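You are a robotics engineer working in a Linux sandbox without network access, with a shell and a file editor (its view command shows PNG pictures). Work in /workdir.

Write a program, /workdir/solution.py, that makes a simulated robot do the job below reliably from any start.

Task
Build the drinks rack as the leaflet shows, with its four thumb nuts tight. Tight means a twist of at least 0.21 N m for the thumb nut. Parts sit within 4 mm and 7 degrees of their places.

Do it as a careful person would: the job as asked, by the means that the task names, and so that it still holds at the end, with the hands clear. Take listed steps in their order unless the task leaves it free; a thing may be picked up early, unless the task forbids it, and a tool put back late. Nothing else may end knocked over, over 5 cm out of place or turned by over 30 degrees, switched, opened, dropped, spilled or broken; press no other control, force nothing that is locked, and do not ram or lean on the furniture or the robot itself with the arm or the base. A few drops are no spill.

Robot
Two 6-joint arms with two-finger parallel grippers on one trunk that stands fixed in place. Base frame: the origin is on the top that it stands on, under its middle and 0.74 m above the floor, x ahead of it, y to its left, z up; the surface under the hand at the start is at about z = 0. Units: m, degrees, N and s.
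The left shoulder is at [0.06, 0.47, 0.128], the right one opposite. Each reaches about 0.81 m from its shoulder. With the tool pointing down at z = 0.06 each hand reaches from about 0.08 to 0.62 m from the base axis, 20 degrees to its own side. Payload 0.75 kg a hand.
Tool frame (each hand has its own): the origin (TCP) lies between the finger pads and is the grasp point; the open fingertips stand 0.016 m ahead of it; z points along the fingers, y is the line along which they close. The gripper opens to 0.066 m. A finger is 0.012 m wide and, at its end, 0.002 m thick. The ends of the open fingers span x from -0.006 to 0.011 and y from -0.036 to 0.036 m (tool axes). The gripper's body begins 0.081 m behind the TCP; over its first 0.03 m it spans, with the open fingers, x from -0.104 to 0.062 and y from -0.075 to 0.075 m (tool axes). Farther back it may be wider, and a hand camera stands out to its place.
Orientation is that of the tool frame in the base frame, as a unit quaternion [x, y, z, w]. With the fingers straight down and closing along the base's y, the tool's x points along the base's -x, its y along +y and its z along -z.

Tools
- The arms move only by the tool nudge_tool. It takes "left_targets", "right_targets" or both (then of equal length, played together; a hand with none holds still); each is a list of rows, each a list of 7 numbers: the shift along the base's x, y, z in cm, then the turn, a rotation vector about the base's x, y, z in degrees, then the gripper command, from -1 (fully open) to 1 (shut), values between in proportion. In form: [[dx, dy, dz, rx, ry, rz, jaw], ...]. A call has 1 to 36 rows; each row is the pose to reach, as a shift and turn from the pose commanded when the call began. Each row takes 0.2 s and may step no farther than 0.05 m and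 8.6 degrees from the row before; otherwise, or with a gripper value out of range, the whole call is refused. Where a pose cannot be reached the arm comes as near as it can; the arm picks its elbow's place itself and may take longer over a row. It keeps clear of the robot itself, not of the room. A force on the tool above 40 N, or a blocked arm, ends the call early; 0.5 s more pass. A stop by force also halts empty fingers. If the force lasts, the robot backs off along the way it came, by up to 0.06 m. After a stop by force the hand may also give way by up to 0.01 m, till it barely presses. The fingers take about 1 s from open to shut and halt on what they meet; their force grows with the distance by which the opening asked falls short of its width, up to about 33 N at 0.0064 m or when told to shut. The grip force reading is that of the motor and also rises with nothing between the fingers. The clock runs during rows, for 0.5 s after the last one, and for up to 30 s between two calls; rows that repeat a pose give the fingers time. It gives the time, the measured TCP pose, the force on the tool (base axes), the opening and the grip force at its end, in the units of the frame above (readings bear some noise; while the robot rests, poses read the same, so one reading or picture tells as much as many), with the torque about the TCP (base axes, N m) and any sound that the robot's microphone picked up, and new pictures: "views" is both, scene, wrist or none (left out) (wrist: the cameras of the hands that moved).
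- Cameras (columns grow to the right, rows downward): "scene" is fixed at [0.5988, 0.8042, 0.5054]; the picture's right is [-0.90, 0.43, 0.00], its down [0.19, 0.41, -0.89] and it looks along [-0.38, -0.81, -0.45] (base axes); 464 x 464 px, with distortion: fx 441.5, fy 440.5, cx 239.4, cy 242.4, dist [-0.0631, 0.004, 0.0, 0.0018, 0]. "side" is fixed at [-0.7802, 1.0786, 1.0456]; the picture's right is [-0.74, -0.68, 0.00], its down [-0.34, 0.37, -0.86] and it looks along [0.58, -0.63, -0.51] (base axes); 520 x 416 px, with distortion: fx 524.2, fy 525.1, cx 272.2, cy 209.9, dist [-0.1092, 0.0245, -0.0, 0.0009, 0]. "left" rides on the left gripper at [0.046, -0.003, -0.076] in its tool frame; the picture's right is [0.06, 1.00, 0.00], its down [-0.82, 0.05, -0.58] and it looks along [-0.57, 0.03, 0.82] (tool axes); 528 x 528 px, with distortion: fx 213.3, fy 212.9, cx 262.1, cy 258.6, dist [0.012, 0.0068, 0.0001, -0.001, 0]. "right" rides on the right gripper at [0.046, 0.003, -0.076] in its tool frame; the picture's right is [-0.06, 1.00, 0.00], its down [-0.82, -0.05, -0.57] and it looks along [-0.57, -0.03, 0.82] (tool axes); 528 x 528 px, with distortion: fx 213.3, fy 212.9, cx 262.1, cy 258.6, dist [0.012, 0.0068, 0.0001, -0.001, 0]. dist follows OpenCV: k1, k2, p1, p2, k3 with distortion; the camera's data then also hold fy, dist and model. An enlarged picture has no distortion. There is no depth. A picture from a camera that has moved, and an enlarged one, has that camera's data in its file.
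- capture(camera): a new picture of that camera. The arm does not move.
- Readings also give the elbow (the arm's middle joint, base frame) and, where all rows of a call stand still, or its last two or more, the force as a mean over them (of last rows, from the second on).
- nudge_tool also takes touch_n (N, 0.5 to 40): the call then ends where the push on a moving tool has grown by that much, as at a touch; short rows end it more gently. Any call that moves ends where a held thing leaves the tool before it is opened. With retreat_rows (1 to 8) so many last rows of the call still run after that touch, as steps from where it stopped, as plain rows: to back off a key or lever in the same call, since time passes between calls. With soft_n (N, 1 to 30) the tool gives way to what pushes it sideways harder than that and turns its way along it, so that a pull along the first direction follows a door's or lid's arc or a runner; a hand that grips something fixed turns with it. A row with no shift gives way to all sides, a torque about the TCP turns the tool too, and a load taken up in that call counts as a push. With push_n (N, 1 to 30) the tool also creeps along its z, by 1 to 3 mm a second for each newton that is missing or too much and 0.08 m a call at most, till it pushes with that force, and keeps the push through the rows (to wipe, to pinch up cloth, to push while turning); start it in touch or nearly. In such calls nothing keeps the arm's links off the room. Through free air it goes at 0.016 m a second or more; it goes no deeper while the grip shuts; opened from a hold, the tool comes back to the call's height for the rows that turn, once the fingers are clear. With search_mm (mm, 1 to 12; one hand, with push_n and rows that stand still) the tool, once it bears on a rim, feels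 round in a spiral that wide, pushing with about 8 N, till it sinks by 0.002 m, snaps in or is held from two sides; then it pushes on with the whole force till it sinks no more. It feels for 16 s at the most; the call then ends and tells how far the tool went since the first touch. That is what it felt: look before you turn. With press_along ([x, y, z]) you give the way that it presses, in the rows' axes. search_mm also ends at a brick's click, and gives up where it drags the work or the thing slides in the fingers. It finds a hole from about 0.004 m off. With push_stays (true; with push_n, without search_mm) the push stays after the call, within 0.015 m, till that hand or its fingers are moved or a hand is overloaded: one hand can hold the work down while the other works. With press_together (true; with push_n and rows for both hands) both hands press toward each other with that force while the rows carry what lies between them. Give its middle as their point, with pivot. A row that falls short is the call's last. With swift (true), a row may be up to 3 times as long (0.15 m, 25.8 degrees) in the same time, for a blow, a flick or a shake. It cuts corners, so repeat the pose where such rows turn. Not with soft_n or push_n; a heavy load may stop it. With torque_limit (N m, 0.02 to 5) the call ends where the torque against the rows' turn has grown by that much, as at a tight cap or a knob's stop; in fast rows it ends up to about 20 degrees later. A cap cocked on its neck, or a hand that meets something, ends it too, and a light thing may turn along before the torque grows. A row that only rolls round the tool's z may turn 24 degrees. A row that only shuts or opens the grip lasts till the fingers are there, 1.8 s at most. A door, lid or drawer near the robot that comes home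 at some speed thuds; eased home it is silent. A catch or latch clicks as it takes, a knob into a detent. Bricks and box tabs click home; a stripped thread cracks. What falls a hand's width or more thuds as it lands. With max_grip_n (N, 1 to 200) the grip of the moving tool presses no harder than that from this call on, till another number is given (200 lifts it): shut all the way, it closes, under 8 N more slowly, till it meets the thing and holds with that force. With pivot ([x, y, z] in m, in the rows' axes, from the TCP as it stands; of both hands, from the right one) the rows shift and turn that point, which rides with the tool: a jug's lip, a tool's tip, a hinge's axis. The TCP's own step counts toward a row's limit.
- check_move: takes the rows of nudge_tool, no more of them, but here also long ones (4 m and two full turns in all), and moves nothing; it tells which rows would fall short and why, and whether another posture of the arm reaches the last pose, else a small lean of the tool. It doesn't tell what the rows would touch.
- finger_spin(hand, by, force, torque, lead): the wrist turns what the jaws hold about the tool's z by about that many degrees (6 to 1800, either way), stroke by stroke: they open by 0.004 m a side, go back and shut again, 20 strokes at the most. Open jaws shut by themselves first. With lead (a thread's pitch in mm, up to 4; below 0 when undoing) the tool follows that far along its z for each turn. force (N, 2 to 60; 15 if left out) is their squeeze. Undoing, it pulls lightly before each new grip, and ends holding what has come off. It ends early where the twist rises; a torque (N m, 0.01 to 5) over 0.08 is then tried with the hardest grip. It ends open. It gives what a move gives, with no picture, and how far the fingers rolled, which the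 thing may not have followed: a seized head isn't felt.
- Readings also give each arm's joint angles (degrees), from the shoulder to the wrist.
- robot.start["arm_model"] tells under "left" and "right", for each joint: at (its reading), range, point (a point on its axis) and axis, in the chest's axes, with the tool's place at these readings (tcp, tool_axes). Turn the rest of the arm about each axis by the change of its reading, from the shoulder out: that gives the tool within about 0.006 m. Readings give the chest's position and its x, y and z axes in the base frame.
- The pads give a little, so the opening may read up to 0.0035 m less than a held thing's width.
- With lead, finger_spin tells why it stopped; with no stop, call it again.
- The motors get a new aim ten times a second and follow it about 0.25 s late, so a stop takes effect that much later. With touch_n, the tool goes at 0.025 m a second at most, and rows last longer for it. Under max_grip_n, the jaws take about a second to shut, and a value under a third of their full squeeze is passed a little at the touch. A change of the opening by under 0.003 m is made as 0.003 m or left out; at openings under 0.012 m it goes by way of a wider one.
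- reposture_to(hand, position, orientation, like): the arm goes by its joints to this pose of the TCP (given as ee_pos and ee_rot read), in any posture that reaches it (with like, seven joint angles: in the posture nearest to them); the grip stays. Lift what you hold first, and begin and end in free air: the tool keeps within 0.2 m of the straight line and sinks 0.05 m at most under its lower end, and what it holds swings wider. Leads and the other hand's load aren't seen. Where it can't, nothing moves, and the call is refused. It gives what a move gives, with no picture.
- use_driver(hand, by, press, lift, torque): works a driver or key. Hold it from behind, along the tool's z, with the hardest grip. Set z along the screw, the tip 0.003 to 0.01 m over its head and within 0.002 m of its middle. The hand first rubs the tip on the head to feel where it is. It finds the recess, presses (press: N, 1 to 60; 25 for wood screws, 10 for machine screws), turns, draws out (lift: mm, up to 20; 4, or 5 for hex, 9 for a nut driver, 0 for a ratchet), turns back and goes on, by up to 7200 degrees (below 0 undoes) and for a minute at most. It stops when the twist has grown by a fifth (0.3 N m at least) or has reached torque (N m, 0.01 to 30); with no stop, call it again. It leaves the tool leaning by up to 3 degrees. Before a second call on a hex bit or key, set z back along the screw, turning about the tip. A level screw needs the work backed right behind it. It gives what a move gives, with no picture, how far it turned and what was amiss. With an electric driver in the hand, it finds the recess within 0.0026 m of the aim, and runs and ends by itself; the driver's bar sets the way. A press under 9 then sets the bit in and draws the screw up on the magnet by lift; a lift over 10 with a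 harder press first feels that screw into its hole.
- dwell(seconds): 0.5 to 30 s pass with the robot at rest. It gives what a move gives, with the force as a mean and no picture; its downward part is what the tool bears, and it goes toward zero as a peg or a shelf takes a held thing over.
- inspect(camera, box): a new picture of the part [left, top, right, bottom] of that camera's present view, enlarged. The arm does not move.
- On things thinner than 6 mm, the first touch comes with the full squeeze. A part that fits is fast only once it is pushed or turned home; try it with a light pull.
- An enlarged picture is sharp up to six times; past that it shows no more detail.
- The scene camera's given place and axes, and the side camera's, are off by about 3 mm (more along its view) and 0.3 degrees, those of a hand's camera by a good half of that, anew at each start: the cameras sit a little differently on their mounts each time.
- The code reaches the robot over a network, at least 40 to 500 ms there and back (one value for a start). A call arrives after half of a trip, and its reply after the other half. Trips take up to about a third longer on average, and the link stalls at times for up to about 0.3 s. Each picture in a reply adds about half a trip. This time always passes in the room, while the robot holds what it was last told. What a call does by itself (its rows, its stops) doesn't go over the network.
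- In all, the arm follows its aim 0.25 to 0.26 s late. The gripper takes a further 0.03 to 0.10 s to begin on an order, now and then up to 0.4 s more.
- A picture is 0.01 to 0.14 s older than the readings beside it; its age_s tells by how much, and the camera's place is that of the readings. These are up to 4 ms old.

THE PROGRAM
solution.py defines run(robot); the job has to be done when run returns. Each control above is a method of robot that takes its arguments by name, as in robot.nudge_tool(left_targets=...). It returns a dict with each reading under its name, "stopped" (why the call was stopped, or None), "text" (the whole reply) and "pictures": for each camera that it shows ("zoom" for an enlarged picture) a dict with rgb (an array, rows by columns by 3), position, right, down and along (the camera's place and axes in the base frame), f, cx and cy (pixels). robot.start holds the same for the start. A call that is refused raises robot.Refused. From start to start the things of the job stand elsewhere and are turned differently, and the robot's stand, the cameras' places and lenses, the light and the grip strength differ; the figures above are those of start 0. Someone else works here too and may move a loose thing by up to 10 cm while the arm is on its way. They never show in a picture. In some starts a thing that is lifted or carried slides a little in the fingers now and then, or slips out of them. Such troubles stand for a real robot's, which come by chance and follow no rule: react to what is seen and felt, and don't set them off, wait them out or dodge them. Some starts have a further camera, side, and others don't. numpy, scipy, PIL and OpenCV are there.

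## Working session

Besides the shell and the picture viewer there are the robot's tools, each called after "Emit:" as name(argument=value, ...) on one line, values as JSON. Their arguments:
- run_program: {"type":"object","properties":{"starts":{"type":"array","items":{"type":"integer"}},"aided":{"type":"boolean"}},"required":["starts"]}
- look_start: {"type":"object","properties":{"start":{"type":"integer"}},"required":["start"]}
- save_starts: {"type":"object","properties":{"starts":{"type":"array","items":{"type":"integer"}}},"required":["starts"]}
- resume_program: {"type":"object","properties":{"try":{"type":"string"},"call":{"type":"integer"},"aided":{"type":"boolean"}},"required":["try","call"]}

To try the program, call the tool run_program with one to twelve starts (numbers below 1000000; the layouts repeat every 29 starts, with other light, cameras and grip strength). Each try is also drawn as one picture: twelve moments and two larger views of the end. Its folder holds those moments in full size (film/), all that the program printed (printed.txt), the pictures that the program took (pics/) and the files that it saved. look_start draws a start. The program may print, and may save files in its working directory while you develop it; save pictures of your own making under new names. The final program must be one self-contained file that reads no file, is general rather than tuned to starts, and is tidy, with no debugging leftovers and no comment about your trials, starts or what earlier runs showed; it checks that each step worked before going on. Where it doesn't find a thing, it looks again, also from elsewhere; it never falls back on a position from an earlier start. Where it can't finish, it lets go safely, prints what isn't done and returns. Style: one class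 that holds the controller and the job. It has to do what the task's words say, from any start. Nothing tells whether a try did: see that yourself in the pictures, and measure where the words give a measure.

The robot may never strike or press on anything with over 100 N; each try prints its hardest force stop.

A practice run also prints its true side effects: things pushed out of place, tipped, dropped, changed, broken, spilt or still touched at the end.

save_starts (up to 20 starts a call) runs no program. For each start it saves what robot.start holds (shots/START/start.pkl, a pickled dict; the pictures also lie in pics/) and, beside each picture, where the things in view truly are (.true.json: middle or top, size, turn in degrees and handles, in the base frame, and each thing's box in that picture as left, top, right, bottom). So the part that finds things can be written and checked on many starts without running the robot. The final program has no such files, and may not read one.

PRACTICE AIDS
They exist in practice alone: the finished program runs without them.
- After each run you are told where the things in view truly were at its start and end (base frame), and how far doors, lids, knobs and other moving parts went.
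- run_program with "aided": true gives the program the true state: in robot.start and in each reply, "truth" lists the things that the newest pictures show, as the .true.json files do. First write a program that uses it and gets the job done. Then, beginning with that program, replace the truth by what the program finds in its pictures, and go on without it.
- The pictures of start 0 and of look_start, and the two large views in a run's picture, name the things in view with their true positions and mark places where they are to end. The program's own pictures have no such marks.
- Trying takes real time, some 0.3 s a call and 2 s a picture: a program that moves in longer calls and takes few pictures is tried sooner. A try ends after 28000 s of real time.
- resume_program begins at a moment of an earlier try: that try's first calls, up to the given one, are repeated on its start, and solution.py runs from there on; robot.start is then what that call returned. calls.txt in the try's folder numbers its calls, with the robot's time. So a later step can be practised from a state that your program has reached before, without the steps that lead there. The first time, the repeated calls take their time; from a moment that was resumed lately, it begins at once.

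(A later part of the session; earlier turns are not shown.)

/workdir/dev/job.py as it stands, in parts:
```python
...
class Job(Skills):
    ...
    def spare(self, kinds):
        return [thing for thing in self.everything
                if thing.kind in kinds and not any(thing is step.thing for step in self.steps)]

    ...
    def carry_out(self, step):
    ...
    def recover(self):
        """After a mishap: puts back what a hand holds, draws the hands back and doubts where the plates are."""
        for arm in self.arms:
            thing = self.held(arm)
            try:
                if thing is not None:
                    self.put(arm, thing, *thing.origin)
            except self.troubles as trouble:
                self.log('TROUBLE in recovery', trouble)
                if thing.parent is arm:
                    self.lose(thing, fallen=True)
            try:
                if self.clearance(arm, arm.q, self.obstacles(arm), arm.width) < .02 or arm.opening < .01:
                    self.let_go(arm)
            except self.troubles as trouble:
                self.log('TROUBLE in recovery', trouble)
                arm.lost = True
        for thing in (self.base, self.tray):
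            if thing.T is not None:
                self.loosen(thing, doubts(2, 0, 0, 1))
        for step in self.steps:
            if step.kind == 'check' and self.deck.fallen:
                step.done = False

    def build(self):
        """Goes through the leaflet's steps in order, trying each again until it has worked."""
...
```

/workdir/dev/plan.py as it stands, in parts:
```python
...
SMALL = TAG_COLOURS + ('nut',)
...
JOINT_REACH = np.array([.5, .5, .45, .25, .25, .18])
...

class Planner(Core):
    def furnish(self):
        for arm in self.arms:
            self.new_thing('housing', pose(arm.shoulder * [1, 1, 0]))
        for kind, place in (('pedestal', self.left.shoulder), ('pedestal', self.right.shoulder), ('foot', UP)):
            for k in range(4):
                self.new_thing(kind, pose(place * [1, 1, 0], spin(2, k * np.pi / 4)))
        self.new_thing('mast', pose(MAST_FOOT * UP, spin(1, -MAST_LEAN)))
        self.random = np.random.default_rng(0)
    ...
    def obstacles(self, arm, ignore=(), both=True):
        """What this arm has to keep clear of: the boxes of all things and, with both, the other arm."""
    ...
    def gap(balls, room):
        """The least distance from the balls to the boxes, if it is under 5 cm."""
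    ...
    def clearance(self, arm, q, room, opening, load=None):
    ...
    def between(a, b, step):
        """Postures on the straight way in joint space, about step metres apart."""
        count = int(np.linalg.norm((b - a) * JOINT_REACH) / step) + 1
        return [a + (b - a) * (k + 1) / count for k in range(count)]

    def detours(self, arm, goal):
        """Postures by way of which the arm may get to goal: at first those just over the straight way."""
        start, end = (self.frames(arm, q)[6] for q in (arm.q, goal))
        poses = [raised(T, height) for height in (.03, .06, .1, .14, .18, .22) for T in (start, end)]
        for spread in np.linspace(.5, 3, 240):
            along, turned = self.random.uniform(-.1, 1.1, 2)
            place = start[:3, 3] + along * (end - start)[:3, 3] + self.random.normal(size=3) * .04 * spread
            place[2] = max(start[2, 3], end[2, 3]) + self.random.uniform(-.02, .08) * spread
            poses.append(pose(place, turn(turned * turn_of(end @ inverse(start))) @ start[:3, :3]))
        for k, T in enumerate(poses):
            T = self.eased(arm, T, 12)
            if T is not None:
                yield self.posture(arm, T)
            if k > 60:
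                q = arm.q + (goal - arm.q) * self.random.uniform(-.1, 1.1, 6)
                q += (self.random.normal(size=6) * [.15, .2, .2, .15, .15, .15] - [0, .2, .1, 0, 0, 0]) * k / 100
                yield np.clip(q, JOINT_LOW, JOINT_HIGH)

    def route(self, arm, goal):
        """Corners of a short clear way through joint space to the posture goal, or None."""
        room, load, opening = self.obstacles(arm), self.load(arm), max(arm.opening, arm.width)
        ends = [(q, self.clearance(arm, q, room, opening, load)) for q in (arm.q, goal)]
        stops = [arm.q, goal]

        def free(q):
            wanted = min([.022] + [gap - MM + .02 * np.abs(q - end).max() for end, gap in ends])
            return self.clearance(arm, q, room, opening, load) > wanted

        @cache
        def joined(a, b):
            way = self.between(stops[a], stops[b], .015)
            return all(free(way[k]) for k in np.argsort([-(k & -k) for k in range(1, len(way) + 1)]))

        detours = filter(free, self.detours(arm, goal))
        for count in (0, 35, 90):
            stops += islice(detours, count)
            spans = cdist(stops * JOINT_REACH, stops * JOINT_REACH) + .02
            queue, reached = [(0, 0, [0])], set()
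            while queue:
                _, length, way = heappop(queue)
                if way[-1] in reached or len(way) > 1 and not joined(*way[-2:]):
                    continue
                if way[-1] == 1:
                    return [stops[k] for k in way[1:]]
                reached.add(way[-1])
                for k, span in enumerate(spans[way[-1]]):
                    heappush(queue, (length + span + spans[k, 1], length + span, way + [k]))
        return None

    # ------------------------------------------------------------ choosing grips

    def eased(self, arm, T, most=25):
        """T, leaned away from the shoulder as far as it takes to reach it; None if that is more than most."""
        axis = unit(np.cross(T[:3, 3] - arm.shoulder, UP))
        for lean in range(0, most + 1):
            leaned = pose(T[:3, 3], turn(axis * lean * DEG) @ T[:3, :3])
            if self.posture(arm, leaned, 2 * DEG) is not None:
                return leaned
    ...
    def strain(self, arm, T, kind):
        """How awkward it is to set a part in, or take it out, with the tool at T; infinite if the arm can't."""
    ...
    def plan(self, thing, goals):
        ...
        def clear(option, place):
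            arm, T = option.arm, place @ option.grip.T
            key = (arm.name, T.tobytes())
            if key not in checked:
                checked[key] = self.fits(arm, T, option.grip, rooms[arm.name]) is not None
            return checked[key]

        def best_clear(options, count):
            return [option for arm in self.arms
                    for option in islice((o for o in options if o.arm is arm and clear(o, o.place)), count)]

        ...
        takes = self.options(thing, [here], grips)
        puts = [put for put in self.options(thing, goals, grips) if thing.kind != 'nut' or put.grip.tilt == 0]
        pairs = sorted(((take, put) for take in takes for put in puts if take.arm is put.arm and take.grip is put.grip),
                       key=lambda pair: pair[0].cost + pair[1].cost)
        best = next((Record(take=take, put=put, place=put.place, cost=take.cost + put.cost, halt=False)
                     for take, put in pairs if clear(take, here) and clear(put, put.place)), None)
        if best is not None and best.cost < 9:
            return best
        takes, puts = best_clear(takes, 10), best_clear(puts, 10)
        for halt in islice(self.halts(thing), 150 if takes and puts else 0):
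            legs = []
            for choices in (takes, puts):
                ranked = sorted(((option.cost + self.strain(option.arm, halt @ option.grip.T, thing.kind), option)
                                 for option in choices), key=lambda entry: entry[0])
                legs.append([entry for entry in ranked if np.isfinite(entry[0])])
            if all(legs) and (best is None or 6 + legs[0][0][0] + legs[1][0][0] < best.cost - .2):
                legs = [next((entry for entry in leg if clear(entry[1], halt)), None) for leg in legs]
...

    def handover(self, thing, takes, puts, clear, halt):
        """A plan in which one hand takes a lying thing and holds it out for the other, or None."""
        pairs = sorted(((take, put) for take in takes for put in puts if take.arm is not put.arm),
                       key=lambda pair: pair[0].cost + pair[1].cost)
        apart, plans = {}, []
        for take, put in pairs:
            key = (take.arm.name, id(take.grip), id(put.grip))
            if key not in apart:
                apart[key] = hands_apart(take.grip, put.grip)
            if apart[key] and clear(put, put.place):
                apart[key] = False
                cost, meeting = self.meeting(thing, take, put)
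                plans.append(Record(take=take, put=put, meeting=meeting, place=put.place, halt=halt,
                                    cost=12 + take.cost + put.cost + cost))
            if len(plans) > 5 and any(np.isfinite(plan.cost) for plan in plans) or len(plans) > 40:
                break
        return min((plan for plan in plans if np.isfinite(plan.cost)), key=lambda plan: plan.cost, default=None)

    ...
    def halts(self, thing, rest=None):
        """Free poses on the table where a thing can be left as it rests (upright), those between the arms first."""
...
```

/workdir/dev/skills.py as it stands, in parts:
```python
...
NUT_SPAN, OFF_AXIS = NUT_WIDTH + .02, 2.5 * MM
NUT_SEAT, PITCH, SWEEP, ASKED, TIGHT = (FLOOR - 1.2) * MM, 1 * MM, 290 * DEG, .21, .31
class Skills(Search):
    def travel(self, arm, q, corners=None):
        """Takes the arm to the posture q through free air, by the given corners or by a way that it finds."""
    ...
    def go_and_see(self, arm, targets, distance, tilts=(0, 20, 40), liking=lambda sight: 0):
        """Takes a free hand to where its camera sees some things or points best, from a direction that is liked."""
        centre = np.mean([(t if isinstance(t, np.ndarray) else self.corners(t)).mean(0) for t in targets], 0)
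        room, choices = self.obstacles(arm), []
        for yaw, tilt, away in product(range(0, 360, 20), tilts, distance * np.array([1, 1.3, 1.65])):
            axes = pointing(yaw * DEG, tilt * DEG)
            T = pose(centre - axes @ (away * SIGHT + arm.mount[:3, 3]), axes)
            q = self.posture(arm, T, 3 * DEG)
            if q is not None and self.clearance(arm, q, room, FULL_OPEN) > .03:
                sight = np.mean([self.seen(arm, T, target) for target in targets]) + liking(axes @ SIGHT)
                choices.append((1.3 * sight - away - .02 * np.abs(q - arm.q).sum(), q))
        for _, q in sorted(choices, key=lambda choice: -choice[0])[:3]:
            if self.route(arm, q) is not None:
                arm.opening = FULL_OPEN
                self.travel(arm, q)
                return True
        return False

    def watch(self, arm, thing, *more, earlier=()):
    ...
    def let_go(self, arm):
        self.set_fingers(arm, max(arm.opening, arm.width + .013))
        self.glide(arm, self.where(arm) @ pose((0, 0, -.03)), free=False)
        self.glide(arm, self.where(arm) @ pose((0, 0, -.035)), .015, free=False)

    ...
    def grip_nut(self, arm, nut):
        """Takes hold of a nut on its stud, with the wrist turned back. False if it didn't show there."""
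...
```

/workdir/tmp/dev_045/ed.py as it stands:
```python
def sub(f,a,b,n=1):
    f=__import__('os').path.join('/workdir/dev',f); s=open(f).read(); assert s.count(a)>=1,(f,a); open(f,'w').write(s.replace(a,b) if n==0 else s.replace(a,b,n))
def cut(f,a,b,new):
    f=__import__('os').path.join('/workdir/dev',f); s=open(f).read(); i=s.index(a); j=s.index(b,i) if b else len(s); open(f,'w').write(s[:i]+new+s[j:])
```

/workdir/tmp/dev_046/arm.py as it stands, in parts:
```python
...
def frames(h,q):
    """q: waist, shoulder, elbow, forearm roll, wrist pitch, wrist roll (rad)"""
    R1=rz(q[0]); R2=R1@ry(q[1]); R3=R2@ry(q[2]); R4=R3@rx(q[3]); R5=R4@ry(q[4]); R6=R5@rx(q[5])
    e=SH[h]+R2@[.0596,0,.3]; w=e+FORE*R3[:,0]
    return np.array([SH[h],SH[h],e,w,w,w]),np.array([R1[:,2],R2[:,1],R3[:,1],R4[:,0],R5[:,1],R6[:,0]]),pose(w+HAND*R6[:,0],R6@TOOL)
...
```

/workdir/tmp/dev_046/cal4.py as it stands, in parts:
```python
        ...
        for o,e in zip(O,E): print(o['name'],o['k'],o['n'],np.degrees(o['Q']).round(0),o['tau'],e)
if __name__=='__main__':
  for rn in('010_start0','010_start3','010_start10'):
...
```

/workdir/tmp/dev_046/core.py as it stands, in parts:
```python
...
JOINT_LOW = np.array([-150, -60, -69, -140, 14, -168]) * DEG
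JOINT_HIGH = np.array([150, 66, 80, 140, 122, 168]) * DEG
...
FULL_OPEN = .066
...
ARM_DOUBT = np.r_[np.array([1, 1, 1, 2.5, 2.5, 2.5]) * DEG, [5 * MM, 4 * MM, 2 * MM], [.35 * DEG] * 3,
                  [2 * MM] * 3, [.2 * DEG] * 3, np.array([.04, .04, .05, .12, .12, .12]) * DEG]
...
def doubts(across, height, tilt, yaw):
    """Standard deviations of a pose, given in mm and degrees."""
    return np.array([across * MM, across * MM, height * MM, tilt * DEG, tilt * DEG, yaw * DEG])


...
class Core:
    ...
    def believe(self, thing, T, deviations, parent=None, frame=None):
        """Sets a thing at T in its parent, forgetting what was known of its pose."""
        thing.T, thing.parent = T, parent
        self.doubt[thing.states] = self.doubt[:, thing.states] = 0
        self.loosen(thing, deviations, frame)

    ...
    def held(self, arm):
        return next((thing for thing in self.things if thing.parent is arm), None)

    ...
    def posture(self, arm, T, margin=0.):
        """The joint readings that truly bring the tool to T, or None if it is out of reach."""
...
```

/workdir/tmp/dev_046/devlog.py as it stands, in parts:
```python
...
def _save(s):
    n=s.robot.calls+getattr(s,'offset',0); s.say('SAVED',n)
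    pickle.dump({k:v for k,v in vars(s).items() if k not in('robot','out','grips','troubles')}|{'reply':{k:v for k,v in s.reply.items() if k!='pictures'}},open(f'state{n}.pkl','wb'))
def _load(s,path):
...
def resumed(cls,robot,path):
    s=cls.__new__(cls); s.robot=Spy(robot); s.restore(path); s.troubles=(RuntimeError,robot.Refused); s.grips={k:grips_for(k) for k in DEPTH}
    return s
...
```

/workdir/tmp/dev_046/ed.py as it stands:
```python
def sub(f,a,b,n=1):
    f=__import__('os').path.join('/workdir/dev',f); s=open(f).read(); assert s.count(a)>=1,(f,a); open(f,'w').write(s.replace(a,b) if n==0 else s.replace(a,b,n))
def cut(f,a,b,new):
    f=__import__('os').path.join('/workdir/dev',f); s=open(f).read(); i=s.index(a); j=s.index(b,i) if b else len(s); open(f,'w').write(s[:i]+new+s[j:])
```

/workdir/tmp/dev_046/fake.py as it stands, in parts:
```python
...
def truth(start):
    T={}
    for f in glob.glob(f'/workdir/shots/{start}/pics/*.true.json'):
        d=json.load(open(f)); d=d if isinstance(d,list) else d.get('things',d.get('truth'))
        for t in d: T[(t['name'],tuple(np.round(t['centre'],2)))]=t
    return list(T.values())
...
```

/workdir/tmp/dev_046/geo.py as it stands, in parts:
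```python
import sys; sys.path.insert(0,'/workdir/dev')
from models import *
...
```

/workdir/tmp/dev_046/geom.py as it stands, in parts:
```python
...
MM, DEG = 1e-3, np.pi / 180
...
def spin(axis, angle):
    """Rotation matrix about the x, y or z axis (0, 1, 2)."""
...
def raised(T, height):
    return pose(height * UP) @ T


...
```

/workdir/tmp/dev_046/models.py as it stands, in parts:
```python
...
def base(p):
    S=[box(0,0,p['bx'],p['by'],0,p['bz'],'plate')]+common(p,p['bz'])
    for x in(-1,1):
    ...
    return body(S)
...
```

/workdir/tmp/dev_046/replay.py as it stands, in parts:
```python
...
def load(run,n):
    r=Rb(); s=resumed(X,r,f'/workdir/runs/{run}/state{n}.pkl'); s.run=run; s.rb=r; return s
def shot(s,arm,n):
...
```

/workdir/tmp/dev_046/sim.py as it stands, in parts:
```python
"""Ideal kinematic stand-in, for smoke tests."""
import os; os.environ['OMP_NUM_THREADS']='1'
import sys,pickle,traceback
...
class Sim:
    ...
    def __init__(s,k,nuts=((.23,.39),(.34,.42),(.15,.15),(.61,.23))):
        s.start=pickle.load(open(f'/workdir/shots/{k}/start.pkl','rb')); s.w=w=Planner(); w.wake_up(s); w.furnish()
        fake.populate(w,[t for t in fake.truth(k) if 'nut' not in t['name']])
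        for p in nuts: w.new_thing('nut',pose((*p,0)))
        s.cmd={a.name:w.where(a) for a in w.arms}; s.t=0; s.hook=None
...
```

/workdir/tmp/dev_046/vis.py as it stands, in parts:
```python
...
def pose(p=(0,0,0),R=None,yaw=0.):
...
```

```bash
cd /workdir; cat > dev/dry.py <<'E'
"""Planning only: an ideal robot that sees everything."""
import os; os.environ['OMP_NUM_THREADS']='1'
import sys; sys.path.insert(0,'/workdir/dev')
from devlog import *
import fake,traceback
class Rb:
    Refused=KeyError
class Dry(Log,Job):
    quiet=True; noise=1.
    def say(s,*a):
        s.lines.append(' '.join(map(str,a)))
        if not s.quiet: print(*a)
    def log(s,what,*a):
        if what in('PLAN','PINCH','TROUBLE','TROUBLE in recovery','END ON'): s.say(what,*a)
    def follow(s,arm,path,push=None,free=True):
        s.dist+=sum(np.linalg.norm((b-a)*JOINT_REACH) for a,b in zip([arm.q]+list(path),path))
        arm.q=path[-1]+s.dice.normal(size=6)*.05*DEG*s.noise; arm.aim=arm.rest=arm.q; arm.lost=False
        if arm.opening>0 and s.held(arm) is None: arm.width=arm.opening
        return True
    def reposture(s,arm,q): pass
    def set_fingers(s,arm,opening):
        arm.opening=float(np.clip(opening,0,FULL_OPEN)); arm.width=arm.grip.width-MM if opening==0 else arm.opening
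    def photograph(s,arm,*a): return Record(arm=arm)
    def measure(s,*a,**k): return True
    def track(s,*a): pass
    def orient(s,*a): return False
    def survey(s,*a,**k): pass
    def tighten(s,arm,nut):
        nut.T=raised(nut.T,NUT_SEAT-nut.T[2,3]); s.grip_nut(arm,nut); s.set_fingers(arm,NUT_SPAN); s.let_go(arm)
    def route(s,arm,goal):
        t=time.time(); r=super().route(arm,goal); s.slowest=max(s.slowest,time.time()-t)
        if r is None and s.keep: s.keep(s,arm,goal)
        return r
    keep=None; slowest=0; dist=0
def from_state(run,n):
    r=Rb(); r.start={}; s=resumed(Dry,r,f'/workdir/runs/{run}/state{n}.pkl'); s.lines=[]; s.dice=np.random.default_rng(0); return s
def fresh(seed):
    k=seed%29; r=Rb(); r.start=pickle.load(open(f'/workdir/shots/{k}/start.pkl','rb')); s=Dry(r); s.lines=[]; d=s.dice=np.random.default_rng(seed)
    tr=fake.truth(k); sg=[t for t in tr if 'sign' in t['name']][0]['centre']; off=np.r_[d.normal(size=2)*.004,0]
    z=doubts(1,.1,.1,.2); s.believe(s.base,pose(off+[sg[0]-.045,sg[1]+.325,0]),z); s.believe(s.tray,pose(off+[sg[0],sg[1],0]),z)
    s.believe(s.leaflet,s.base.T@pose((.18,d.uniform(-.03,.03),0),spin(1,30*DEG)),z)
    t=[t for t in tr if 'deck' in t['name']][0]; s.believe(s.deck,pose(off+np.array(t['centre'])*[1,1,0],spin(2,(t['yaw']+90)*DEG)),z)
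    for a in s.arms: a.errors[:18]=d.normal(size=18)*ARM_DOUBT[:18]*.7
    for th in s.spare(SMALL):
        room=s.obstacles(s.left,both=False); keep=np.arange(len(room.centres))>0
        for f in('centres','axes','halves'): setattr(room,f,getattr(room,f)[keep])
        while True:
            p=d.uniform((.0,-.53,.01),(.62,.45,.01)); sh=[np.hypot(*(p-a.shoulder)[:2]) for a in s.arms]
            if th.kind=='nut' and p[1]<.05 or th.kind!='nut' and (p[0]>.52 or p[1]>.39): continue
            if min(sh)<.128 or min(sh)>.62 or np.hypot(*p[:2])<.082: continue
            if s.gap(np.r_[p,0][None],room)>(.028 if th.kind=='nut' else .033): break
        s.believe(th,pose(p*[1,1,0],spin(2,d.uniform(0,6.3))),z)
    return s
def go(s):
    import io,contextlib
    with contextlib.redirect_stdout(io.StringIO()): s.build()
    return all(st.done for st in s.steps)
def dump(s,name):
    pickle.dump({k:v for k,v in vars(s).items() if k not in('robot','out','grips','troubles','keep')}|{'reply':{}},open(name,'wb'))
if __name__=='__main__':
    os.makedirs('/workdir/runs/dry',exist_ok=True)
    for seed in range(int(sys.argv[1]),int(sys.argv[2]),int(sys.argv[3]) if len(sys.argv)>3 else 1):
        t=time.time(); s=fresh(seed)
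        def keep(s,arm,goal):
            if s.held(arm) is not None: s.failed=(arm.name,goal); dump(s,f'/workdir/runs/dry/state{seed}.pkl')
        s.keep=keep
        try: ok=go(s)
        except Exception: ok=traceback.format_exc()
        bad=[]
        for i,l in enumerate(s.lines):
            if l.startswith(('TROUBLE','PINCH')):
                e=(l[:60],next((p[:34] for p in s.lines[i::-1] if p.startswith('PLAN')),''))
                if e not in bad: bad.append(e)
        print(seed,ok,round(time.time()-t),'s slowest',round(s.slowest,1),'dist',round(s.dist),bad[:5],flush=True)
        if ok is not True: dump(s,f'/workdir/runs/dry/state{100000+seed}.pkl')
E
cat > /tmp/t10.py <<'E'
import sys; sys.path.insert(0,'/workdir/dev')
from dry import *
def keep(s,arm,goal):
    room,load,op=s.obstacles(arm),s.load(arm),max(arm.opening,arm.width)
    print('NO ROUTE',arm.name,arm.q/DEG,goal/DEG,[s.clearance(arm,q,room,op,load) for q in (arm.q,goal)])
for run,n in (('047_start110',1128),('047_start113',938),('047_start113',1224)):
    try: s=from_state(run,n)
    except Exception as e: print(e); s=from_state(run,912)
    s.quiet=False; s.keep=keep
    st=next(x for x in s.steps if not x.done)
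    for _ in range(2):
        if not st.done:
            try: s.carry_out(st)
            except RuntimeError as e: print(e); break
E
python3 /tmp/t10.py; grep -h "FOUND nut" runs/04[47]*/out.txt | awk '{print}' | sed 's/.*\[//; s/\]//' | awk '{printf "(%d,%d) ", $1,$2}'
```

```text
PLAN divider right right tilt 40 0.005 3.2 False [ 293.5  -258.15    8.  ] [357.09  33.41 171.98]
NO ROUTE right [  29.67   20.77   10.67   18.82   93.82 -154.57] [ 71.45  39.66 -53.88 -37.88  89.13  66.51] [np.float64(0.006660001405383701), np.float64(0.01853878203043811)]
there is no clear way
[Errno 2] No such file or directory: '/workdir/runs/047_start113/state938.pkl'
PLAN nut left left tilt 20 0.028 7.6 True [ 20.48 343.82  -0.07] [ 170. -120.    0.]
PLAN nut right right tilt 0 0.028 0.2 False [ 170. -120.    0.] [ 256.88 -205.82  177.25]
PLAN red left left tilt -20 0.036 3.6 False [336.42 134.57  -0.01] [250.52  24.92 171.91]
NO ROUTE left [ -44.34   12.58   19.95  -20.59   42.85 -120.53] [-76.22  20.8  -27.55  19.    90.16 108.06] [np.float64(0.010340031967933299), np.float64(0.024259145805970644)]
there is no clear way
(326,391) (92,238) (435,403) (465,495) (179,135) (84,117) (86,265) (568,392) (209,389) (320,424) (53,249) (44,339) (33,278) (166,65) (37,75) (437,457) (400,386) (217,90) (80,332) (471,461) (330,455) (144,123) (235,5) (325,346) (67,33) (203,412) (130,248) (442,395) (126,117) (289,429) (572,346) (412,498) (255,346) (254,421) (364,390) (561,282) (129,73) (262,439) (346,423) (451,432) (197,110) (204,311) (248,457) (406,485) (334,312) (376,188) (233,473) (396,385) (387,296) (191,94) (258,395) (69,225) (435,468) (424,55) (200,415) (19,343) (375,384) (92,208) (469,417) (586,469) (431,496) (102,-70) (207,434) (189,354) (48,257) (440,368) (141,150) (223,388) (326,381) (599,232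) (126,147) (178,101) (360,389) (460,364) 
```

```bash
cd /workdir; (timeout 560 python3 dev/dry.py 0 100 2 > /tmp/dryA.txt 2>&1 &) ; timeout 560 python3 dev/dry.py 1 100 2 > /tmp/dryB.txt 2>&1; cat /tmp/dryA.txt /tmp/dryB.txt | cut -c1-330
```

```text
0 True 24 s slowest 0.7 dist 70 []
2 True 27 s slowest 2.4 dist 72 []
4 True 28 s slowest 0.8 dist 74 []
6 True 22 s slowest 0.4 dist 68 []
8 True 23 s slowest 0.7 dist 70 [('PINCH nut right -35 0.028 2.1 [0.17 0.12 0.  ]', 'PLAN nut right right tilt 0 0.028 ')]
10 True 25 s slowest 0.8 dist 70 []
12 True 25 s slowest 0.8 dist 73 []
14 True 25 s slowest 1.4 dist 71 [('PINCH nut left 20 0.028 0.9 [0.14 0.03 0.  ]', 'PLAN nut right right tilt 0 0.028 '), ('TROUBLE there is no clear way', 'PLAN nut right right tilt 0 0.028 ')]
16 True 20 s slowest 0.5 dist 73 []
18 True 23 s slowest 0.5 dist 77 []
20 True 25 s slowest 1.4 dist 71 []
22 True 25 s slowest 1.8 dist 74 []
24 True 29 s slowest 0.7 dist 88 [('PINCH nut left 20 0.028 2.3 [0.17 0.12 0.  ]', 'PLAN nut right right tilt 0 0.028 ')]
26 True 24 s slowest 0.9 dist 73 []
28 True 25 s slowest 1.4 dist 79 [('PINCH nut left 20 0.028 1.8 [0.08 0.09 0.  ]', 'PLAN nut right right tilt 0 0.028 ')]
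30 True 23 s slowest 0.9 dist 70 []
32 True 21 s slowest 0.6 dist 70 []
34 True 21 s slowest 0.5 dist 69 []
36 True 23 s slowest 1.1 dist 68 []
38 True 21 s slowest 0.8 dist 70 []
40 True 31 s slowest 3.6 dist 72 [('TROUBLE there is no clear way', 'PLAN nut right right tilt 0 0.028 ')]
42 True 24 s slowest 1.6 dist 74 [('PINCH nut left 35 0.028 14.3 [0.17 0.03 0.  ]', 'PLAN nut right right tilt 0 0.028 ')]
1 True 22 s slowest 1.1 dist 71 []
3 True 29 s slowest 2.7 dist 71 []
5 True 24 s slowest 0.8 dist 71 []
7 True 26 s slowest 1.1 dist 73 [('TROUBLE there is no clear way', 'PLAN yellow left left tilt -30 0.0')]
9 True 25 s slowest 1.2 dist 76 []
11 True 23 s slowest 0.7 dist 70 []
13 True 22 s slowest 0.7 dist 67 []
15 True 28 s slowest 1.8 dist 71 []
17 True 25 s slowest 1.3 dist 76 [('PINCH nut left 20 0.028 14.8 [0.23 0.12 0.  ]', 'PLAN nut right right tilt 0 0.028 ')]
19 True 26 s slowest 0.6 dist 75 []
21 True 23 s slowest 0.7 dist 75 []
23 True 21 s slowest 1.5 dist 69 [('TROUBLE there is no clear way', 'PLAN nut left left tilt 0 0.028 0.'), ('PINCH nut left 20 0.028 1.3 [0.08 0.09 0.  ]', 'PLAN nut right right tilt 0 0.028 ')]
25 True 25 s slowest 2.2 dist 72 []
27 True 24 s slowest 1.1 dist 77 []
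29 True 20 s slowest 0.5 dist 69 []
31 True 23 s slowest 2.2 dist 69 []
33 True 23 s slowest 1.4 dist 75 [('PINCH nut left 20 0.028 0.8 [0.2  0.03 0.  ]', 'PLAN nut right right tilt 0 0.028 ')]
35 True 27 s slowest 3.9 dist 78 [('TROUBLE there is no clear way', 'PLAN nut right right tilt 0 0.028 '), ('PINCH nut left 20 0.028 4.3 [ 0.08 -0.12  0.  ]', 'PLAN nut right right tilt 0 0.028 '), ('PINCH nut left 20 0.028 4.7 [0.08 0.09 0.  ]', 'PLAN nut right right tilt 0 0.028 ')]
37 True 19 s slowest 0.8 dist 72 [('PINCH nut left 20 0.028 1.7 [0.08 0.09 0.  ]', 'PLAN nut right right tilt 0 0.028 ')]
39 True 23 s slowest 0.7 dist 77 [('PINCH nut left 20 0.028 2.5 [ 0.14 -0.09  0.  ]', 'PLAN nut right right tilt 0 0.028 ')]
41 True 29 s slowest 2.3 dist 79 []
43 True 24 s slowest 2.4 dist 69 [('PINCH nut left 35 0.028 2.1 [ 0.17 -0.12  0.  ]', 'PLAN nut right right tilt 0 0.028 ')]
```

```bash
cd /workdir; cat > /tmp/t11.py <<'E'
import sys; sys.path.insert(0,'/workdir/dev')
from dry import *
import glob
def keep(s,arm,goal):
    s.failed=(arm.name,goal); dump(s,f'/workdir/runs/dry/state{900+keep.n}.pkl'); keep.n+=1
keep.n=0
if not os.path.exists('/workdir/runs/dry/state900.pkl'):
  for run,n in (('047_start110',1128),('047_start113',1224)):
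    s=from_state(run,n); s.keep=keep
    st=next(x for x in s.steps if not x.done)
    try: s.carry_out(st)
    except RuntimeError as e: pass
for f in sorted(glob.glob('/workdir/runs/dry/state*.pkl')):
    n=int(f.split('state')[-1][:-4])
    if n>=100000: continue
    s=from_state('dry',n); arm=getattr(s,s.failed[0]); goal=s.failed[1]
    room,load,op=s.obstacles(arm),s.load(arm),max(arm.opening,arm.width)
    res=[]
    for k in range(4):
        s.random=np.random.default_rng(k); t=time.time(); r=s.route(arm,goal); res.append((r and len(r),round(time.time()-t,1)))
    print(n,arm.name,s.held(arm).kind,(arm.q/DEG).round(),(goal/DEG).round(),[round(1000*s.clearance(arm,q,room,op,load)) for q in (arm.q,goal)],res)
E
python3 /tmp/t11.py
```

```text
23 left nut [-32.  30.  -9.  -1.  69.  38.] [-53.  12. -15.  -1.  93.   4.] [15, 29] [(None, 0.3), (3, 0.3), (2, 0.2), (3, 0.2)]
35 left nut [-81. -19.  56.   2.  72.  -2.] [-82.  54. -54. -18.  88. -92.] [4, 14] [(3, 2.1), (3, 0.9), (None, 3.6), (3, 2.9)]
40 right nut [  80.   50.  -46.    1.   87. -120.] [ 55.  -8.   8.   1.  90. -25.] [12, 29] [(None, 0.4), (None, 0.4), (None, 0.5), (None, 0.6)]
7 left yellow [-58.   3.  38.  37.  29. 112.] [ -62.   39.  -53.  -14.   76. -152.] [7, 26] [(4, 0.8), (None, 0.5), (None, 0.6), (None, 0.4)]
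900 right divider [  30.   21.   11.   19.   94. -155.] [ 71.  40. -54. -38.  89.  67.] [7, 19] [(3, 1.1), (4, 0.4), (3, 0.6), (4, 0.6)]
901 left red [ -44.   13.   20.  -21.   43. -121.] [-76.  21. -28.  19.  90. 108.] [10, 24] [(3, 0.3), (3, 0.3), (3, 0.2), (2, 0.4)]
```

```bash
cd /workdir; python3 - <<'E'
import sys; sys.path.insert(0,'dev')
from ed import *
cut('plan.py',"    def detours(self, arm, goal):","    # ------------------------------------------------------------ choosing grips",'''    def detours(self, arm, goal):
        """Postures by way of which the arm may get to goal: at first those just over the straight way."""
        start, end = (self.frames(arm, q)[6] for q in (arm.q, goal))
        poses = [raised(T, height) for height in (.03, .06, .1, .14, .18, .22) for T in (start, end)]
        for spread in np.linspace(.5, 3, 240):
            along, turned = self.random.uniform(-.1, 1.1, 2)
            place = start[:3, 3] + along * (end - start)[:3, 3] + self.random.normal(size=3) * .04 * spread
            place[2] = max(start[2, 3], end[2, 3]) + self.random.uniform(-.02, .08) * spread
            poses.append(pose(place, self.frames(arm, arm.q + turned * (goal - arm.q))[6][:3, :3]))
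        for k, T in enumerate(poses):
            T = self.eased(arm, T, 12)
            if T is not None:
                yield self.posture(arm, T)
            if k > 40:
                q = arm.q + (goal - arm.q) * self.random.uniform(-.1, 1.1, 6)
                q += (self.random.normal(size=6) * [.15, .2, .2, .15, .15, .15] - [0, .2, .1, 0, 0, 0]) * k / 100
                yield np.clip(q, JOINT_LOW, JOINT_HIGH)
                q = (arm.q, goal)[k % 2] + self.random.normal(size=6) * self.random.uniform(.01, .07) / JOINT_REACH
                yield np.clip(q, JOINT_LOW, JOINT_HIGH)

    def route(self, arm, goal):
        """Corners of a short clear way through joint space to the posture goal, or None."""
        room, load, opening = self.obstacles(arm), self.load(arm), max(arm.opening, arm.width)
        ends = [(q, self.clearance(arm, q, room, opening, load)) for q in (arm.q, goal)]

        def free(q):
            wanted = min([margin] + [gap - MM + .02 * np.abs(q - end).max() for end, gap in ends])
            return self.clearance(arm, q, room, opening, load) > wanted

        @cache
        def joined(a, b):
            way = self.between(stops[a], stops[b], .015)
            return all(free(way[k]) for k in np.argsort([-(k & -k) for k in range(1, len(way) + 1)]))

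        for margin in (.022, .014, .008):
            stops, detours = [arm.q, goal], filter(free, self.detours(arm, goal))
            joined.cache_clear()
            for count in (0, 35, 110):
                stops += islice(detours, count)
                way = shortest_way(cdist(stops * JOINT_REACH, stops * JOINT_REACH) + .02, joined)
                if way is not None:
                    return [stops[k] for k in way[1:]]
        return None

''')
sub('plan.py','''class Planner(Core):''','''def shortest_way(spans, joined):
    """The shortest chain of joined stops from stop 0 to stop 1, or None."""
    queue, reached = [(0, 0, [0])], set()
    while queue:
        _, length, way = heappop(queue)
        if way[-1] in reached or len(way) > 1 and not joined(*way[-2:]):
            continue
        if way[-1] == 1:
            return way
        reached.add(way[-1])
        for k, span in enumerate(spans[way[-1]]):
            heappush(queue, (length + span + spans[k, 1], length + span, way + [k]))
    return None


class Planner(Core):''')
E
python3 /tmp/t11.py
```

```text
23 left nut [-32.  30.  -9.  -1.  69.  38.] [-53.  12. -15.  -1.  93.   4.] [15, 29] [(3, 0.3), (4, 0.4), (3, 0.4), (3, 0.3)]
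35 left nut [-81. -19.  56.   2.  72.  -2.] [-82.  54. -54. -18.  88. -92.] [4, 14] [(3, 0.7), (3, 0.6), (3, 0.4), (3, 1.0)]
40 right nut [  80.   50.  -46.    1.   87. -120.] [ 55.  -8.   8.   1.  90. -25.] [12, 29] [(3, 0.7), (3, 0.5), (3, 0.6), (3, 1.1)]
7 left yellow [-58.   3.  38.  37.  29. 112.] [ -62.   39.  -53.  -14.   76. -152.] [7, 26] [(4, 3.1), (5, 2.0), (3, 1.1), (4, 1.8)]
900 right divider [  30.   21.   11.   19.   94. -155.] [ 71.  40. -54. -38.  89.  67.] [7, 19] [(4, 2.0), (4, 1.2), (4, 1.2), (4, 0.4)]
901 left red [ -44.   13.   20.  -21.   43. -121.] [-76.  21. -28.  19.  90. 108.] [10, 24] [(3, 1.1), (3, 0.8), (3, 1.0), (3, 0.8)]
```

```bash
cd /workdir; python3 - <<'E'
import sys; sys.path.insert(0,'dev')
from ed import *
sub('plan.py',"    def route(self, arm, goal):","    def route(self, arm, goal, margins=(.022, .015, .010)):")
sub('plan.py',"        for margin in (.022, .014, .008):","        for margin in margins:")
sub('skills.py',"""            if self.route(arm, q) is not None:
                arm.opening = FULL_OPEN
                self.travel(arm, q)
                return True
""","""            arm.opening = FULL_OPEN
            if (corners := self.route(arm, q, [.022])) is not None:
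                self.travel(arm, q, corners)
                return True
""")
cut('plan.py',"        takes, puts = best_clear(takes, 10), best_clear(puts, 10)","    def handover(",'''        for count in (10, 60):
            best = self.stopover(thing, best_clear(takes, count), best_clear(puts, count), clear, best)
            if best is not None:
                break
        return best

    def stopover(self, thing, takes, puts, clear, best):
        """A plan that leaves a thing at a halt, from which another grip takes it on; or best, if that is easier."""
        for halt in islice(self.halts(thing), 150 if takes and puts else 0):
            legs = []
            for choices in (takes, puts):
                ranked = sorted(((option.cost + self.strain(option.arm, halt @ option.grip.T, thing.kind), option)
                                 for option in choices), key=lambda entry: entry[0])
                legs.append([entry for entry in ranked if np.isfinite(entry[0])])
            if all(legs) and (best is None or 6 + legs[0][0][0] + legs[1][0][0] < best.cost - .2):
                legs = [next((entry for entry in leg if clear(entry[1], halt)), None) for leg in legs]
                if all(legs) and (best is None or 6 + legs[0][0] + legs[1][0] < best.cost):
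                    take = legs[0][1]
                    best = Record(take=take, put=take, place=halt, cost=6 + legs[0][0] + legs[1][0], halt=True)
        return best

''')
E
cat > /tmp/t12.py <<'E'
import sys; sys.path.insert(0,'/workdir/dev')
from dry import *
for seed in map(int,sys.argv[1:]):
    s=fresh(seed); t=time.time(); ok=go(s); print(seed,ok,round(time.time()-t))
    for l in s.lines:
        if 'nut' in l or 'TROUBLE' in l: print('   ',l)
E
python3 /tmp/t12.py 8 24 37
```

```text
Traceback (most recent call last):
  File "/tmp/t12.py", line 4, in <module>
    s=fresh(seed); t=time.time(); ok=go(s); print(seed,ok,round(time.time()-t))
                                     ~~^^^
  File "/workdir/dev/dry.py", line 56, in go
    with contextlib.redirect_stdout(io.StringIO()): s.build()
                                                    ~~~~~~~^^
  File "/workdir/dev/job.py", line 180, in build
    self.carry_out(step)
    ~~~~~~~~~~~~~~^^^^^^
  File "/workdir/dev/job.py", line 141, in carry_out
    self.fetch(step)
    ~~~~~~~~~~^^^^^^
  File "/workdir/dev/job.py", line 93, in fetch
    self.carry(thing, plan, None if plan.halt else step.parent)
    ~~~~~~~~~~^^^^^^^^^^^^^^^^^^^^^^^^^^^^^^^^^^^^^^^^^^^^^^^^^
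  File "/workdir/dev/job.py", line 51, in carry
    self.put(plan.put.arm, thing, parent, thing.errand.slot)
    ~~~~~~~~^^^^^^^^^^^^^^^^^^^^^^^^^^^^^^^^^^^^^^^^^^^^^^^^
  File "/workdir/dev/skills.py", line 423, in put
    if self.watch(self.other(arm), thing, near):
       ~~~~~~~~~~^^^^^^^^^^^^^^^^^^^^^^^^^^^^^^
  File "/workdir/dev/skills.py", line 109, in watch
    return self.go_and_see(arm, [thing, *more], .12 + .45 * np.ptp(corners, axis=0).max(), (12, 25, 38, 50), liking)
           ~~~~~~~~~~~~~~~^^^^^^^^^^^^^^^^^^^^^^^^^^^^^^^^^^^^^^^^^^^^^^^^^^^^^^^^^^^^^^^^^^^^^^^^^^^^^^^^^^^^^^^^^^
  File "/workdir/dev/skills.py", line 94, in go_and_see
    if (corners := self.route(arm, q, [.022])) is not None:
                   ~~~~~~~~~~^^^^^^^^^^^^^^^^
TypeError: Dry.route() takes 3 positional arguments but 4 were given
```

```bash
cd /workdir; sed -i 's/def route(s,arm,goal):/def route(s,arm,goal,*a):/; s/r=super().route(arm,goal);/r=super().route(arm,goal,*a);/' dev/dry.py; python3 /tmp/t12.py 8 24 37
```

```text
8 True 22
    PLAN nut left left tilt 0 0.028 0.0 False [ 93.42 247.3    0.  ] [409.05 124.65 177.  ]
    PLAN nut left left tilt 0 0.028 0.0 False [319.61 395.84   0.  ] [297.05 124.65 177.  ]
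    PLAN nut left left tilt 0 0.028 6.2 True [103.24 148.46   0.  ] [200. -30.   0.]
    PLAN nut right right tilt 0 0.028 0.1 False [200. -30.   0.] [ 409.05 -165.35  177.  ]
    PINCH nut right 20 0.028 0.9 [ 0.17 -0.09  0.  ]
    PLAN nut right right tilt 0 0.028 0.0 False [170.   -90.     0.05] [ 297.05 -165.35  177.  ]
24 True 28
    PLAN nut left left tilt 0 0.028 0.0 True [460.51 108.85   0.  ] [80. 60.  0.]
    PLAN nut left left tilt 0 0.028 0.0 False [80. 60.  0.] [371.4   81.37 177.  ]
    PLAN nut left left tilt 0 0.028 0.0 False [537.17 299.88   0.  ] [259.4   81.37 177.  ]
    PLAN nut left left tilt 0 0.028 6.2 True [521.61 221.36   0.  ] [140.  30.   0.]
    PLAN nut right right tilt 0 0.028 0.0 False [140.  30.   0.] [ 371.4  -208.63  177.  ]
    PINCH nut left 20 0.028 2.8 [0.14 0.03 0.  ]
    PLAN nut right right tilt 0 0.028 0.0 False [140.    30.     0.05] [ 259.4  -208.63  177.  ]
37 True 24
    PLAN nut left left tilt 0 0.028 0.0 False [308.77 415.01   0.  ] [419.6  128.17 177.  ]
    PLAN nut left left tilt 0 0.028 0.0 False [97.07 76.27  0.  ] [307.6  128.17 177.  ]
    PLAN nut right right tilt 0 0.028 0.0 False [146.57  53.08   0.  ] [ 419.6  -161.83  177.  ]
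    PINCH nut left 20 0.028 1.6 [0.11 0.09 0.  ]
    PLAN nut right right tilt 0 0.028 0.2 False [110.    90.     0.05] [ 307.6  -161.83  177.  ]
```

```bash
cd /workdir; rm -f runs/dry/state[0-9].pkl runs/dry/state[0-9][0-9].pkl; (timeout 1700 python3 dev/dry.py 100 400 2 > /tmp/dryA.txt 2>&1 &) ; (timeout 1700 python3 dev/dry.py 101 400 2 > /tmp/dryB.txt 2>&1 &); awk -F'#' '{split($2,a," "); if (a[1]>=87 && a[1]<=171) print}' runs/047_start108/out.txt | grep -v -E "lined up" | cut -c1-170 | head -90
```

```text
 155.4 #87   pic41 right base score 0.81 n 919 surprise 0.6 [ 0.    0.11  0.   -0.02 -0.02 -0.02] 
 155.4 #87   pic41 right green score 0.87 n 93 surprise 1.9 [ 0.61 -0.43  0.68  2.29  0.43 -1.44] 
 155.4 #87   pic41 right green score 0.61 n 130 surprise 2.1 [ 0.81  0.54  0.3   2.52  0.71 -1.33] 
 155.4 #87   placed [ 0.88  0.04 -0.44  0.48  2.59  0.67]
 155.4 #87 SAVED 87
 155.4 #87 PLAN blue right right tilt -10 0.012 0.3 False [  94.29 -286.65    0.  ] [297.89 -67.    18.02]
 169.2 #90   pic42 right blue score 0.99 n 81 surprise 1.5 [-0.63 -0.   -1.33  0.02 -0.09 -0.01] 
 171.8 #92   pic43 right blue score 0.80 n 189 surprise 2.2 [-0.07  0.6  -0.28 -0.85 -0.76 -0.13] 
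 183.5 #101   gripped 0.0109 32.8 [ 0.34 -1.22  0.05 -0.52  0.14 -0.07]
 186.3 #104   pic44 right blue score 0.75 n 187 surprise 0.6 [-0.23 -1.07 -0.21  1.62 -0.26  0.03] 
 186.3 #104   pic44 right blue score 0.74 n 187 surprise 1.7 [-0.3   1.98 -6.49  1.67 -0.25  0.04] 
 186.3 #104   pic44 right blue score 0.77 n 181 surprise 3.4 [ -0.38   5.05 -12.75   1.6   -0.25   0.04] 
 186.3 #104   pic44 right blue score 0.68 n 131 surprise 1.1 [-0.06  0.24 -1.31 -4.62 -0.17  0.08] 
 186.3 #104   pic44 right blue score 0.51 n 129 surprise 2.0 [ 0.52  6.07  1.42 -4.31  0.02  0.42] REJECT
 186.3 #104   in hand [ 0.01 -0.12  0.34  0.09  1.5   0.17]
 194.2 #106   pic45 right base score 0.89 n 734 surprise 0.8 [ 0.25  0.27 -0.24 -0.01  0.02  0.04] 
 194.2 #107   pic46 right blue score 0.71 n 175 surprise 2.5 [ 0.17  1.21  5.03 -9.13  0.13  0.21] 
 194.2 #107   pic46 right blue score 0.66 n 185 surprise 1.5 [-0.04  3.14 -4.86  1.9  -0.04 -0.13] 
 194.2 #107   pic46 right blue score 0.65 n 173 surprise 2.8 [ 0.29  7.3  -5.63 -6.79  0.56  0.33] 
 194.2 #107   pic46 right blue score 0.55 n 165 surprise 3.5 [ 0.31  9.38 -8.54 -6.68  0.54  0.33] REJECT
 194.2 #107   pic46 right blue score 0.53 n 135 surprise 3.0 [ 0.58  8.9  -3.22 -6.35  0.36  0.23] REJECT
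 194.2 #107   in hand [-3.16 -0.16  4.13  0.4  -7.62  0.27]
 205.7 #115   entered [0.62 1.12 2.39 0.14 0.02 0.16] [-0.7, -0.1, 1.1]
 207.5 #116   seated [ 0.28  2.46  0.97  0.55  0.07 -0.09] [1.2, 1.9, 0.2]
 207.5 #117   pic47 right base score 0.89 n 698 surprise 0.5 [ 0.15 -0.02 -0.17 -0.02 -0.01  0.03] 
 207.5 #118   pic48 right blue score 0.65 n 175 surprise 1.9 [-0.23 -0.96 -4.45  7.18 -0.26 -0.34] 
 207.5 #118   pic48 right blue score 0.64 n 107 surprise 1.9 [-0.05  2.88 -5.58 -4.22  0.16  0.3 ] 
 207.5 #118   pic48 right blue score 0.62 n 143 surprise 1.3 [-0.24  1.33 -3.85 -0.93 -0.11  0.04] 
 207.5 #118   pic48 right blue score 0.52 n 85 surprise 3.4 [  0.05   7.85 -10.75  -4.31   0.14   0.26] REJECT
 207.5 #118   pic48 right blue score 0.49 n 53 surprise 1.0 [-0.06  0.34  1.7  -3.31  0.19  0.14] REJECT
 207.5 #118   in hand [-0.45 -0.17  1.03  0.36 -0.43  0.14]
 207.5 #118   short [-0.38 -2.04  4.78 -6.55  0.18  0.01]
 210.8 #120   pic49 right base score 0.91 n 745 surprise 0.7 [ 0.36  0.12 -0.05 -0.    0.04  0.04] 
 210.8 #121   pic50 right blue score 0.62 n 186 surprise 1.0 [ 0.03 -0.17  0.1   4.46 -0.29 -0.17] 
 210.8 #121   pic50 right blue score 0.65 n 173 surprise 1.8 [ 0.38  3.86 -0.4  -4.74  0.32  0.34] 
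 210.8 #121   pic50 right blue score 0.65 n 173 surprise 2.8 [ 0.29  6.79 -6.68 -4.77  0.3   0.33] 
 210.8 #121   pic50 right blue score 0.60 n 129 surprise 2.6 [ 0.53  6.61 -2.88 -4.51  0.2   0.3 ] 
 210.8 #121   pic50 right blue score 0.59 n 133 surprise 3.0 [ 0.62  7.85 -3.75 -4.33  0.17  0.24] REJECT
 210.8 #121   in hand [-4.26 -0.08  5.53  0.21 -5.19  0.22]
 217.6 #125   entered [ 0.7  -0.79  1.59 -0.08 -0.23 -0.09] [0.6, 0.6, 1.0]
 219.2 #126   seated [ 0.98 -0.76  1.17  0.16  0.17 -0.23] [-0.9, -4.8, 7.0]
 219.2 #127   pic51 right base score 0.92 n 687 surprise 0.4 [-0.17 -0.06 -0.05  0.01 -0.03  0.01] 
 219.2 #128   pic52 right blue score 0.63 n 161 surprise 0.8 [ 0.   -0.15 -0.61  1.24 -0.02  0.09] 
 219.2 #128   pic52 right blue score 0.66 n 107 surprise 1.6 [-0.09  2.52 -5.56  0.02 -0.02  0.05] 
 219.2 #128   pic52 right blue score 0.66 n 105 surprise 3.3 [ -0.19   4.97 -11.98  -0.22  -0.01   0.05] 
 219.2 #128   pic52 right blue score 0.47 n 83 surprise 1.3 [ 0.28  0.18  0.91 -3.1   0.16  0.07] REJECT
 219.2 #128   pic52 right blue score 0.29 n 55 surprise 1.0 [-0.1   2.13 -1.2  -0.83  0.05  0.07] REJECT
 219.2 #128   in hand [-4.94 -0.09  6.31  0.2  -5.17  0.27]
 219.2 #128   short [-0.08 -0.39  0.33  0.27  0.38 -0.28]
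 231.7 #133   pic53 right base score 0.78 n 1439 surprise 1.5 [ 0.77  0.13 -0.36 -0.19  0.09 -0.05] 
 231.7 #133   pic53 right blue score 0.32 n 124 surprise 2.4 [-0.68  0.98 -1.82 -1.3  -0.15 -1.44] REJECT
 231.7 #133   pic53 right blue score 0.31 n 127 surprise 3.3 [-0.57 -3.27  0.16 -0.71  0.51 -0.5 ] REJECT
 245.2 #136   pic54 left base score 0.82 n 1425 surprise 1.9 [ 1.07  0.19  0.2   0.21  0.23 -0.02] 
 245.2 #136   pic54 left blue score 0.32 n 122 surprise 2.3 [-0.73  1.25 -1.69 -0.78  0.25 -1.24] REJECT
 245.2 #136   pic54 left blue score 0.31 n 124 surprise 3.1 [-0.36 -3.04  0.18 -0.42  0.58 -0.64] REJECT
 245.2 #136 TROUBLE the blue does not sit in its place
 258.9 #139   pic55 right blue score 0.81 n 137 surprise 5.4 [ -2.87  -4.44   0.24  -1.72  -0.51 -14.83] 
 258.9 #139   pic55 right blue score 0.95 n 108 surprise 5.4 [ -2.54   3.59  -0.75  -1.43  -1.02 -14.95] 
 258.9 #139   pic55 right blue score 0.27 n 143 surprise 2.8 [ 4.08 -2.18 -5.62 -0.74 -0.46 -6.73] REJECT
 258.9 #139   pic55 right blue score 0.98 n 110 surprise 1.6 [-6.06  0.12 -0.15 -1.1   0.31 -2.01] 
 258.9 #139   pic55 right blue score 0.18 n 146 surprise 1.1 [ 1.12 -2.19 -2.21  0.24 -1.52 -0.15] REJECT
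 258.9 #139   pic55 right blue score 0.97 n 112 surprise 4.4 [-9.39 -2.57  0.24 -0.63  1.52 10.86] 
 258.9 #139 PLAN blue right right tilt 0 0.012 0.1 False [297.5  -73.4   22.09] [297.55 -68.74  18.03]
 265.0 #141   pic56 right base score 0.88 n 832 surprise 1.1 [ 0.2   1.54  0.38 -0.01 -0.1   0.37] 
 265.0 #141   pic56 right blue score 0.96 n 142 surprise 1.2 [-0.08  0.78 -0.43 -3.87 -0.08  0.67] 
 274.3 #147   gripped 0.0109 33.8 [ 0.03  0.26  0.21  0.05  0.07 -0.1 ]
 277.2 #150   pic57 right blue score 0.75 n 181 surprise 1.1 [-0.14 -0.23 -0.08  5.78 -0.39 -0.18] 
 277.2 #150   pic57 right blue score 0.74 n 187 surprise 1.8 [-0.23  2.48 -6.61  1.94 -0.14 -0.17] 
 277.2 #150   pic57 right blue score 0.76 n 185 surprise 3.5 [ -0.32   5.43 -12.83   5.77  -0.33  -0.16] 
 277.2 #150   pic57 right blue score 0.75 n 185 surprise 5.1 [ -0.42   8.27 -19.19   5.74  -0.36  -0.18] 
 277.2 #150   pic57 right blue score 0.46 n 131 surprise 2.4 [ 0.3   2.59 -1.06 11.25 -0.5  -0.78] REJECT
 277.2 #150   in hand [ 0.06 -0.09  0.41  0.06  5.84  0.09]
 290.6 #153   pic58 right base score 0.88 n 834 surprise 0.6 [ 0.1  -0.35 -0.27  0.02  0.02 -0.02] 
 290.6 #154   pic59 left base score 0.84 n 1236 surprise 1.6 [ 0.35  0.95  0.59 -0.    0.11 -0.08] 
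 290.6 #154   pic59 left blue score 0.92 n 74 surprise 0.7 [-0.11  0.96 -0.01  1.18  0.31  1.42] 
 290.6 #154   in hand [ 0.16 -0.1  -0.54  0.02  3.98  0.  ]
 290.6 #155   pic60 right blue score 0.72 n 174 surprise 1.0 [ 0.05  0.26  0.19  0.13  0.02 -0.1 ] 
 290.6 #155   in hand 2 [-0.1  -0.06 -0.58  0.05  4.09 -0.07]
 293.9 #157   pic61 right base score 0.88 n 795 surprise 0.4 [ 0.06 -0.01 -0.11  0.01  0.01  0.  ] 
 293.9 #158   pic62 left base score 0.84 n 1205 surprise 1.1 [-0.2   0.16 -0.01  0.07 -0.01 -0.03] 
 293.9 #158   pic62 left blue score 0.89 n 74 surprise 0.7 [-0.09 -0.21  0.04  0.2   0.2   0.27] 
 293.9 #158   in hand [ 0.03 -0.05 -0.36  0.06  3.74 -0.19]
 293.9 #159   pic63 right blue score 0.72 n 178 surprise 0.9 [ 0.02  0.3   0.14  0.1  -0.03 -0.01] 
 293.9 #159   in hand 2 [-0.23 -0.04 -0.45  0.08  3.83 -0.19]
 300.6 #163   entered [ 0.35  0.24  1.62  0.21 -0.11 -0.04] [1.4, 0.0, 1.8]
 302.3 #164   seated [ 0.34  0.28  0.52  0.05 -0.11 -0.04] [-0.1, 0.1, 6.7]
 302.3 #165   pic64 right base score 0.82 n 779 surprise 0.6 [-0.09 -0.22 -0.03  0.04 -0.01  0.02] 
 302.3 #166   pic65 left base score 0.80 n 1037 surprise 0.9 [-0.02  0.12  0.02  0.07  0.01 -0.02] 
 302.3 #166   pic65 left blue score 0.86 n 37 surprise 0.4 [-0.17 -0.49  0.14  1.07  0.18  1.37] 
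 302.3 #166   in hand [ 0.14 -0.03  0.06  0.08  2.09 -0.18]
```

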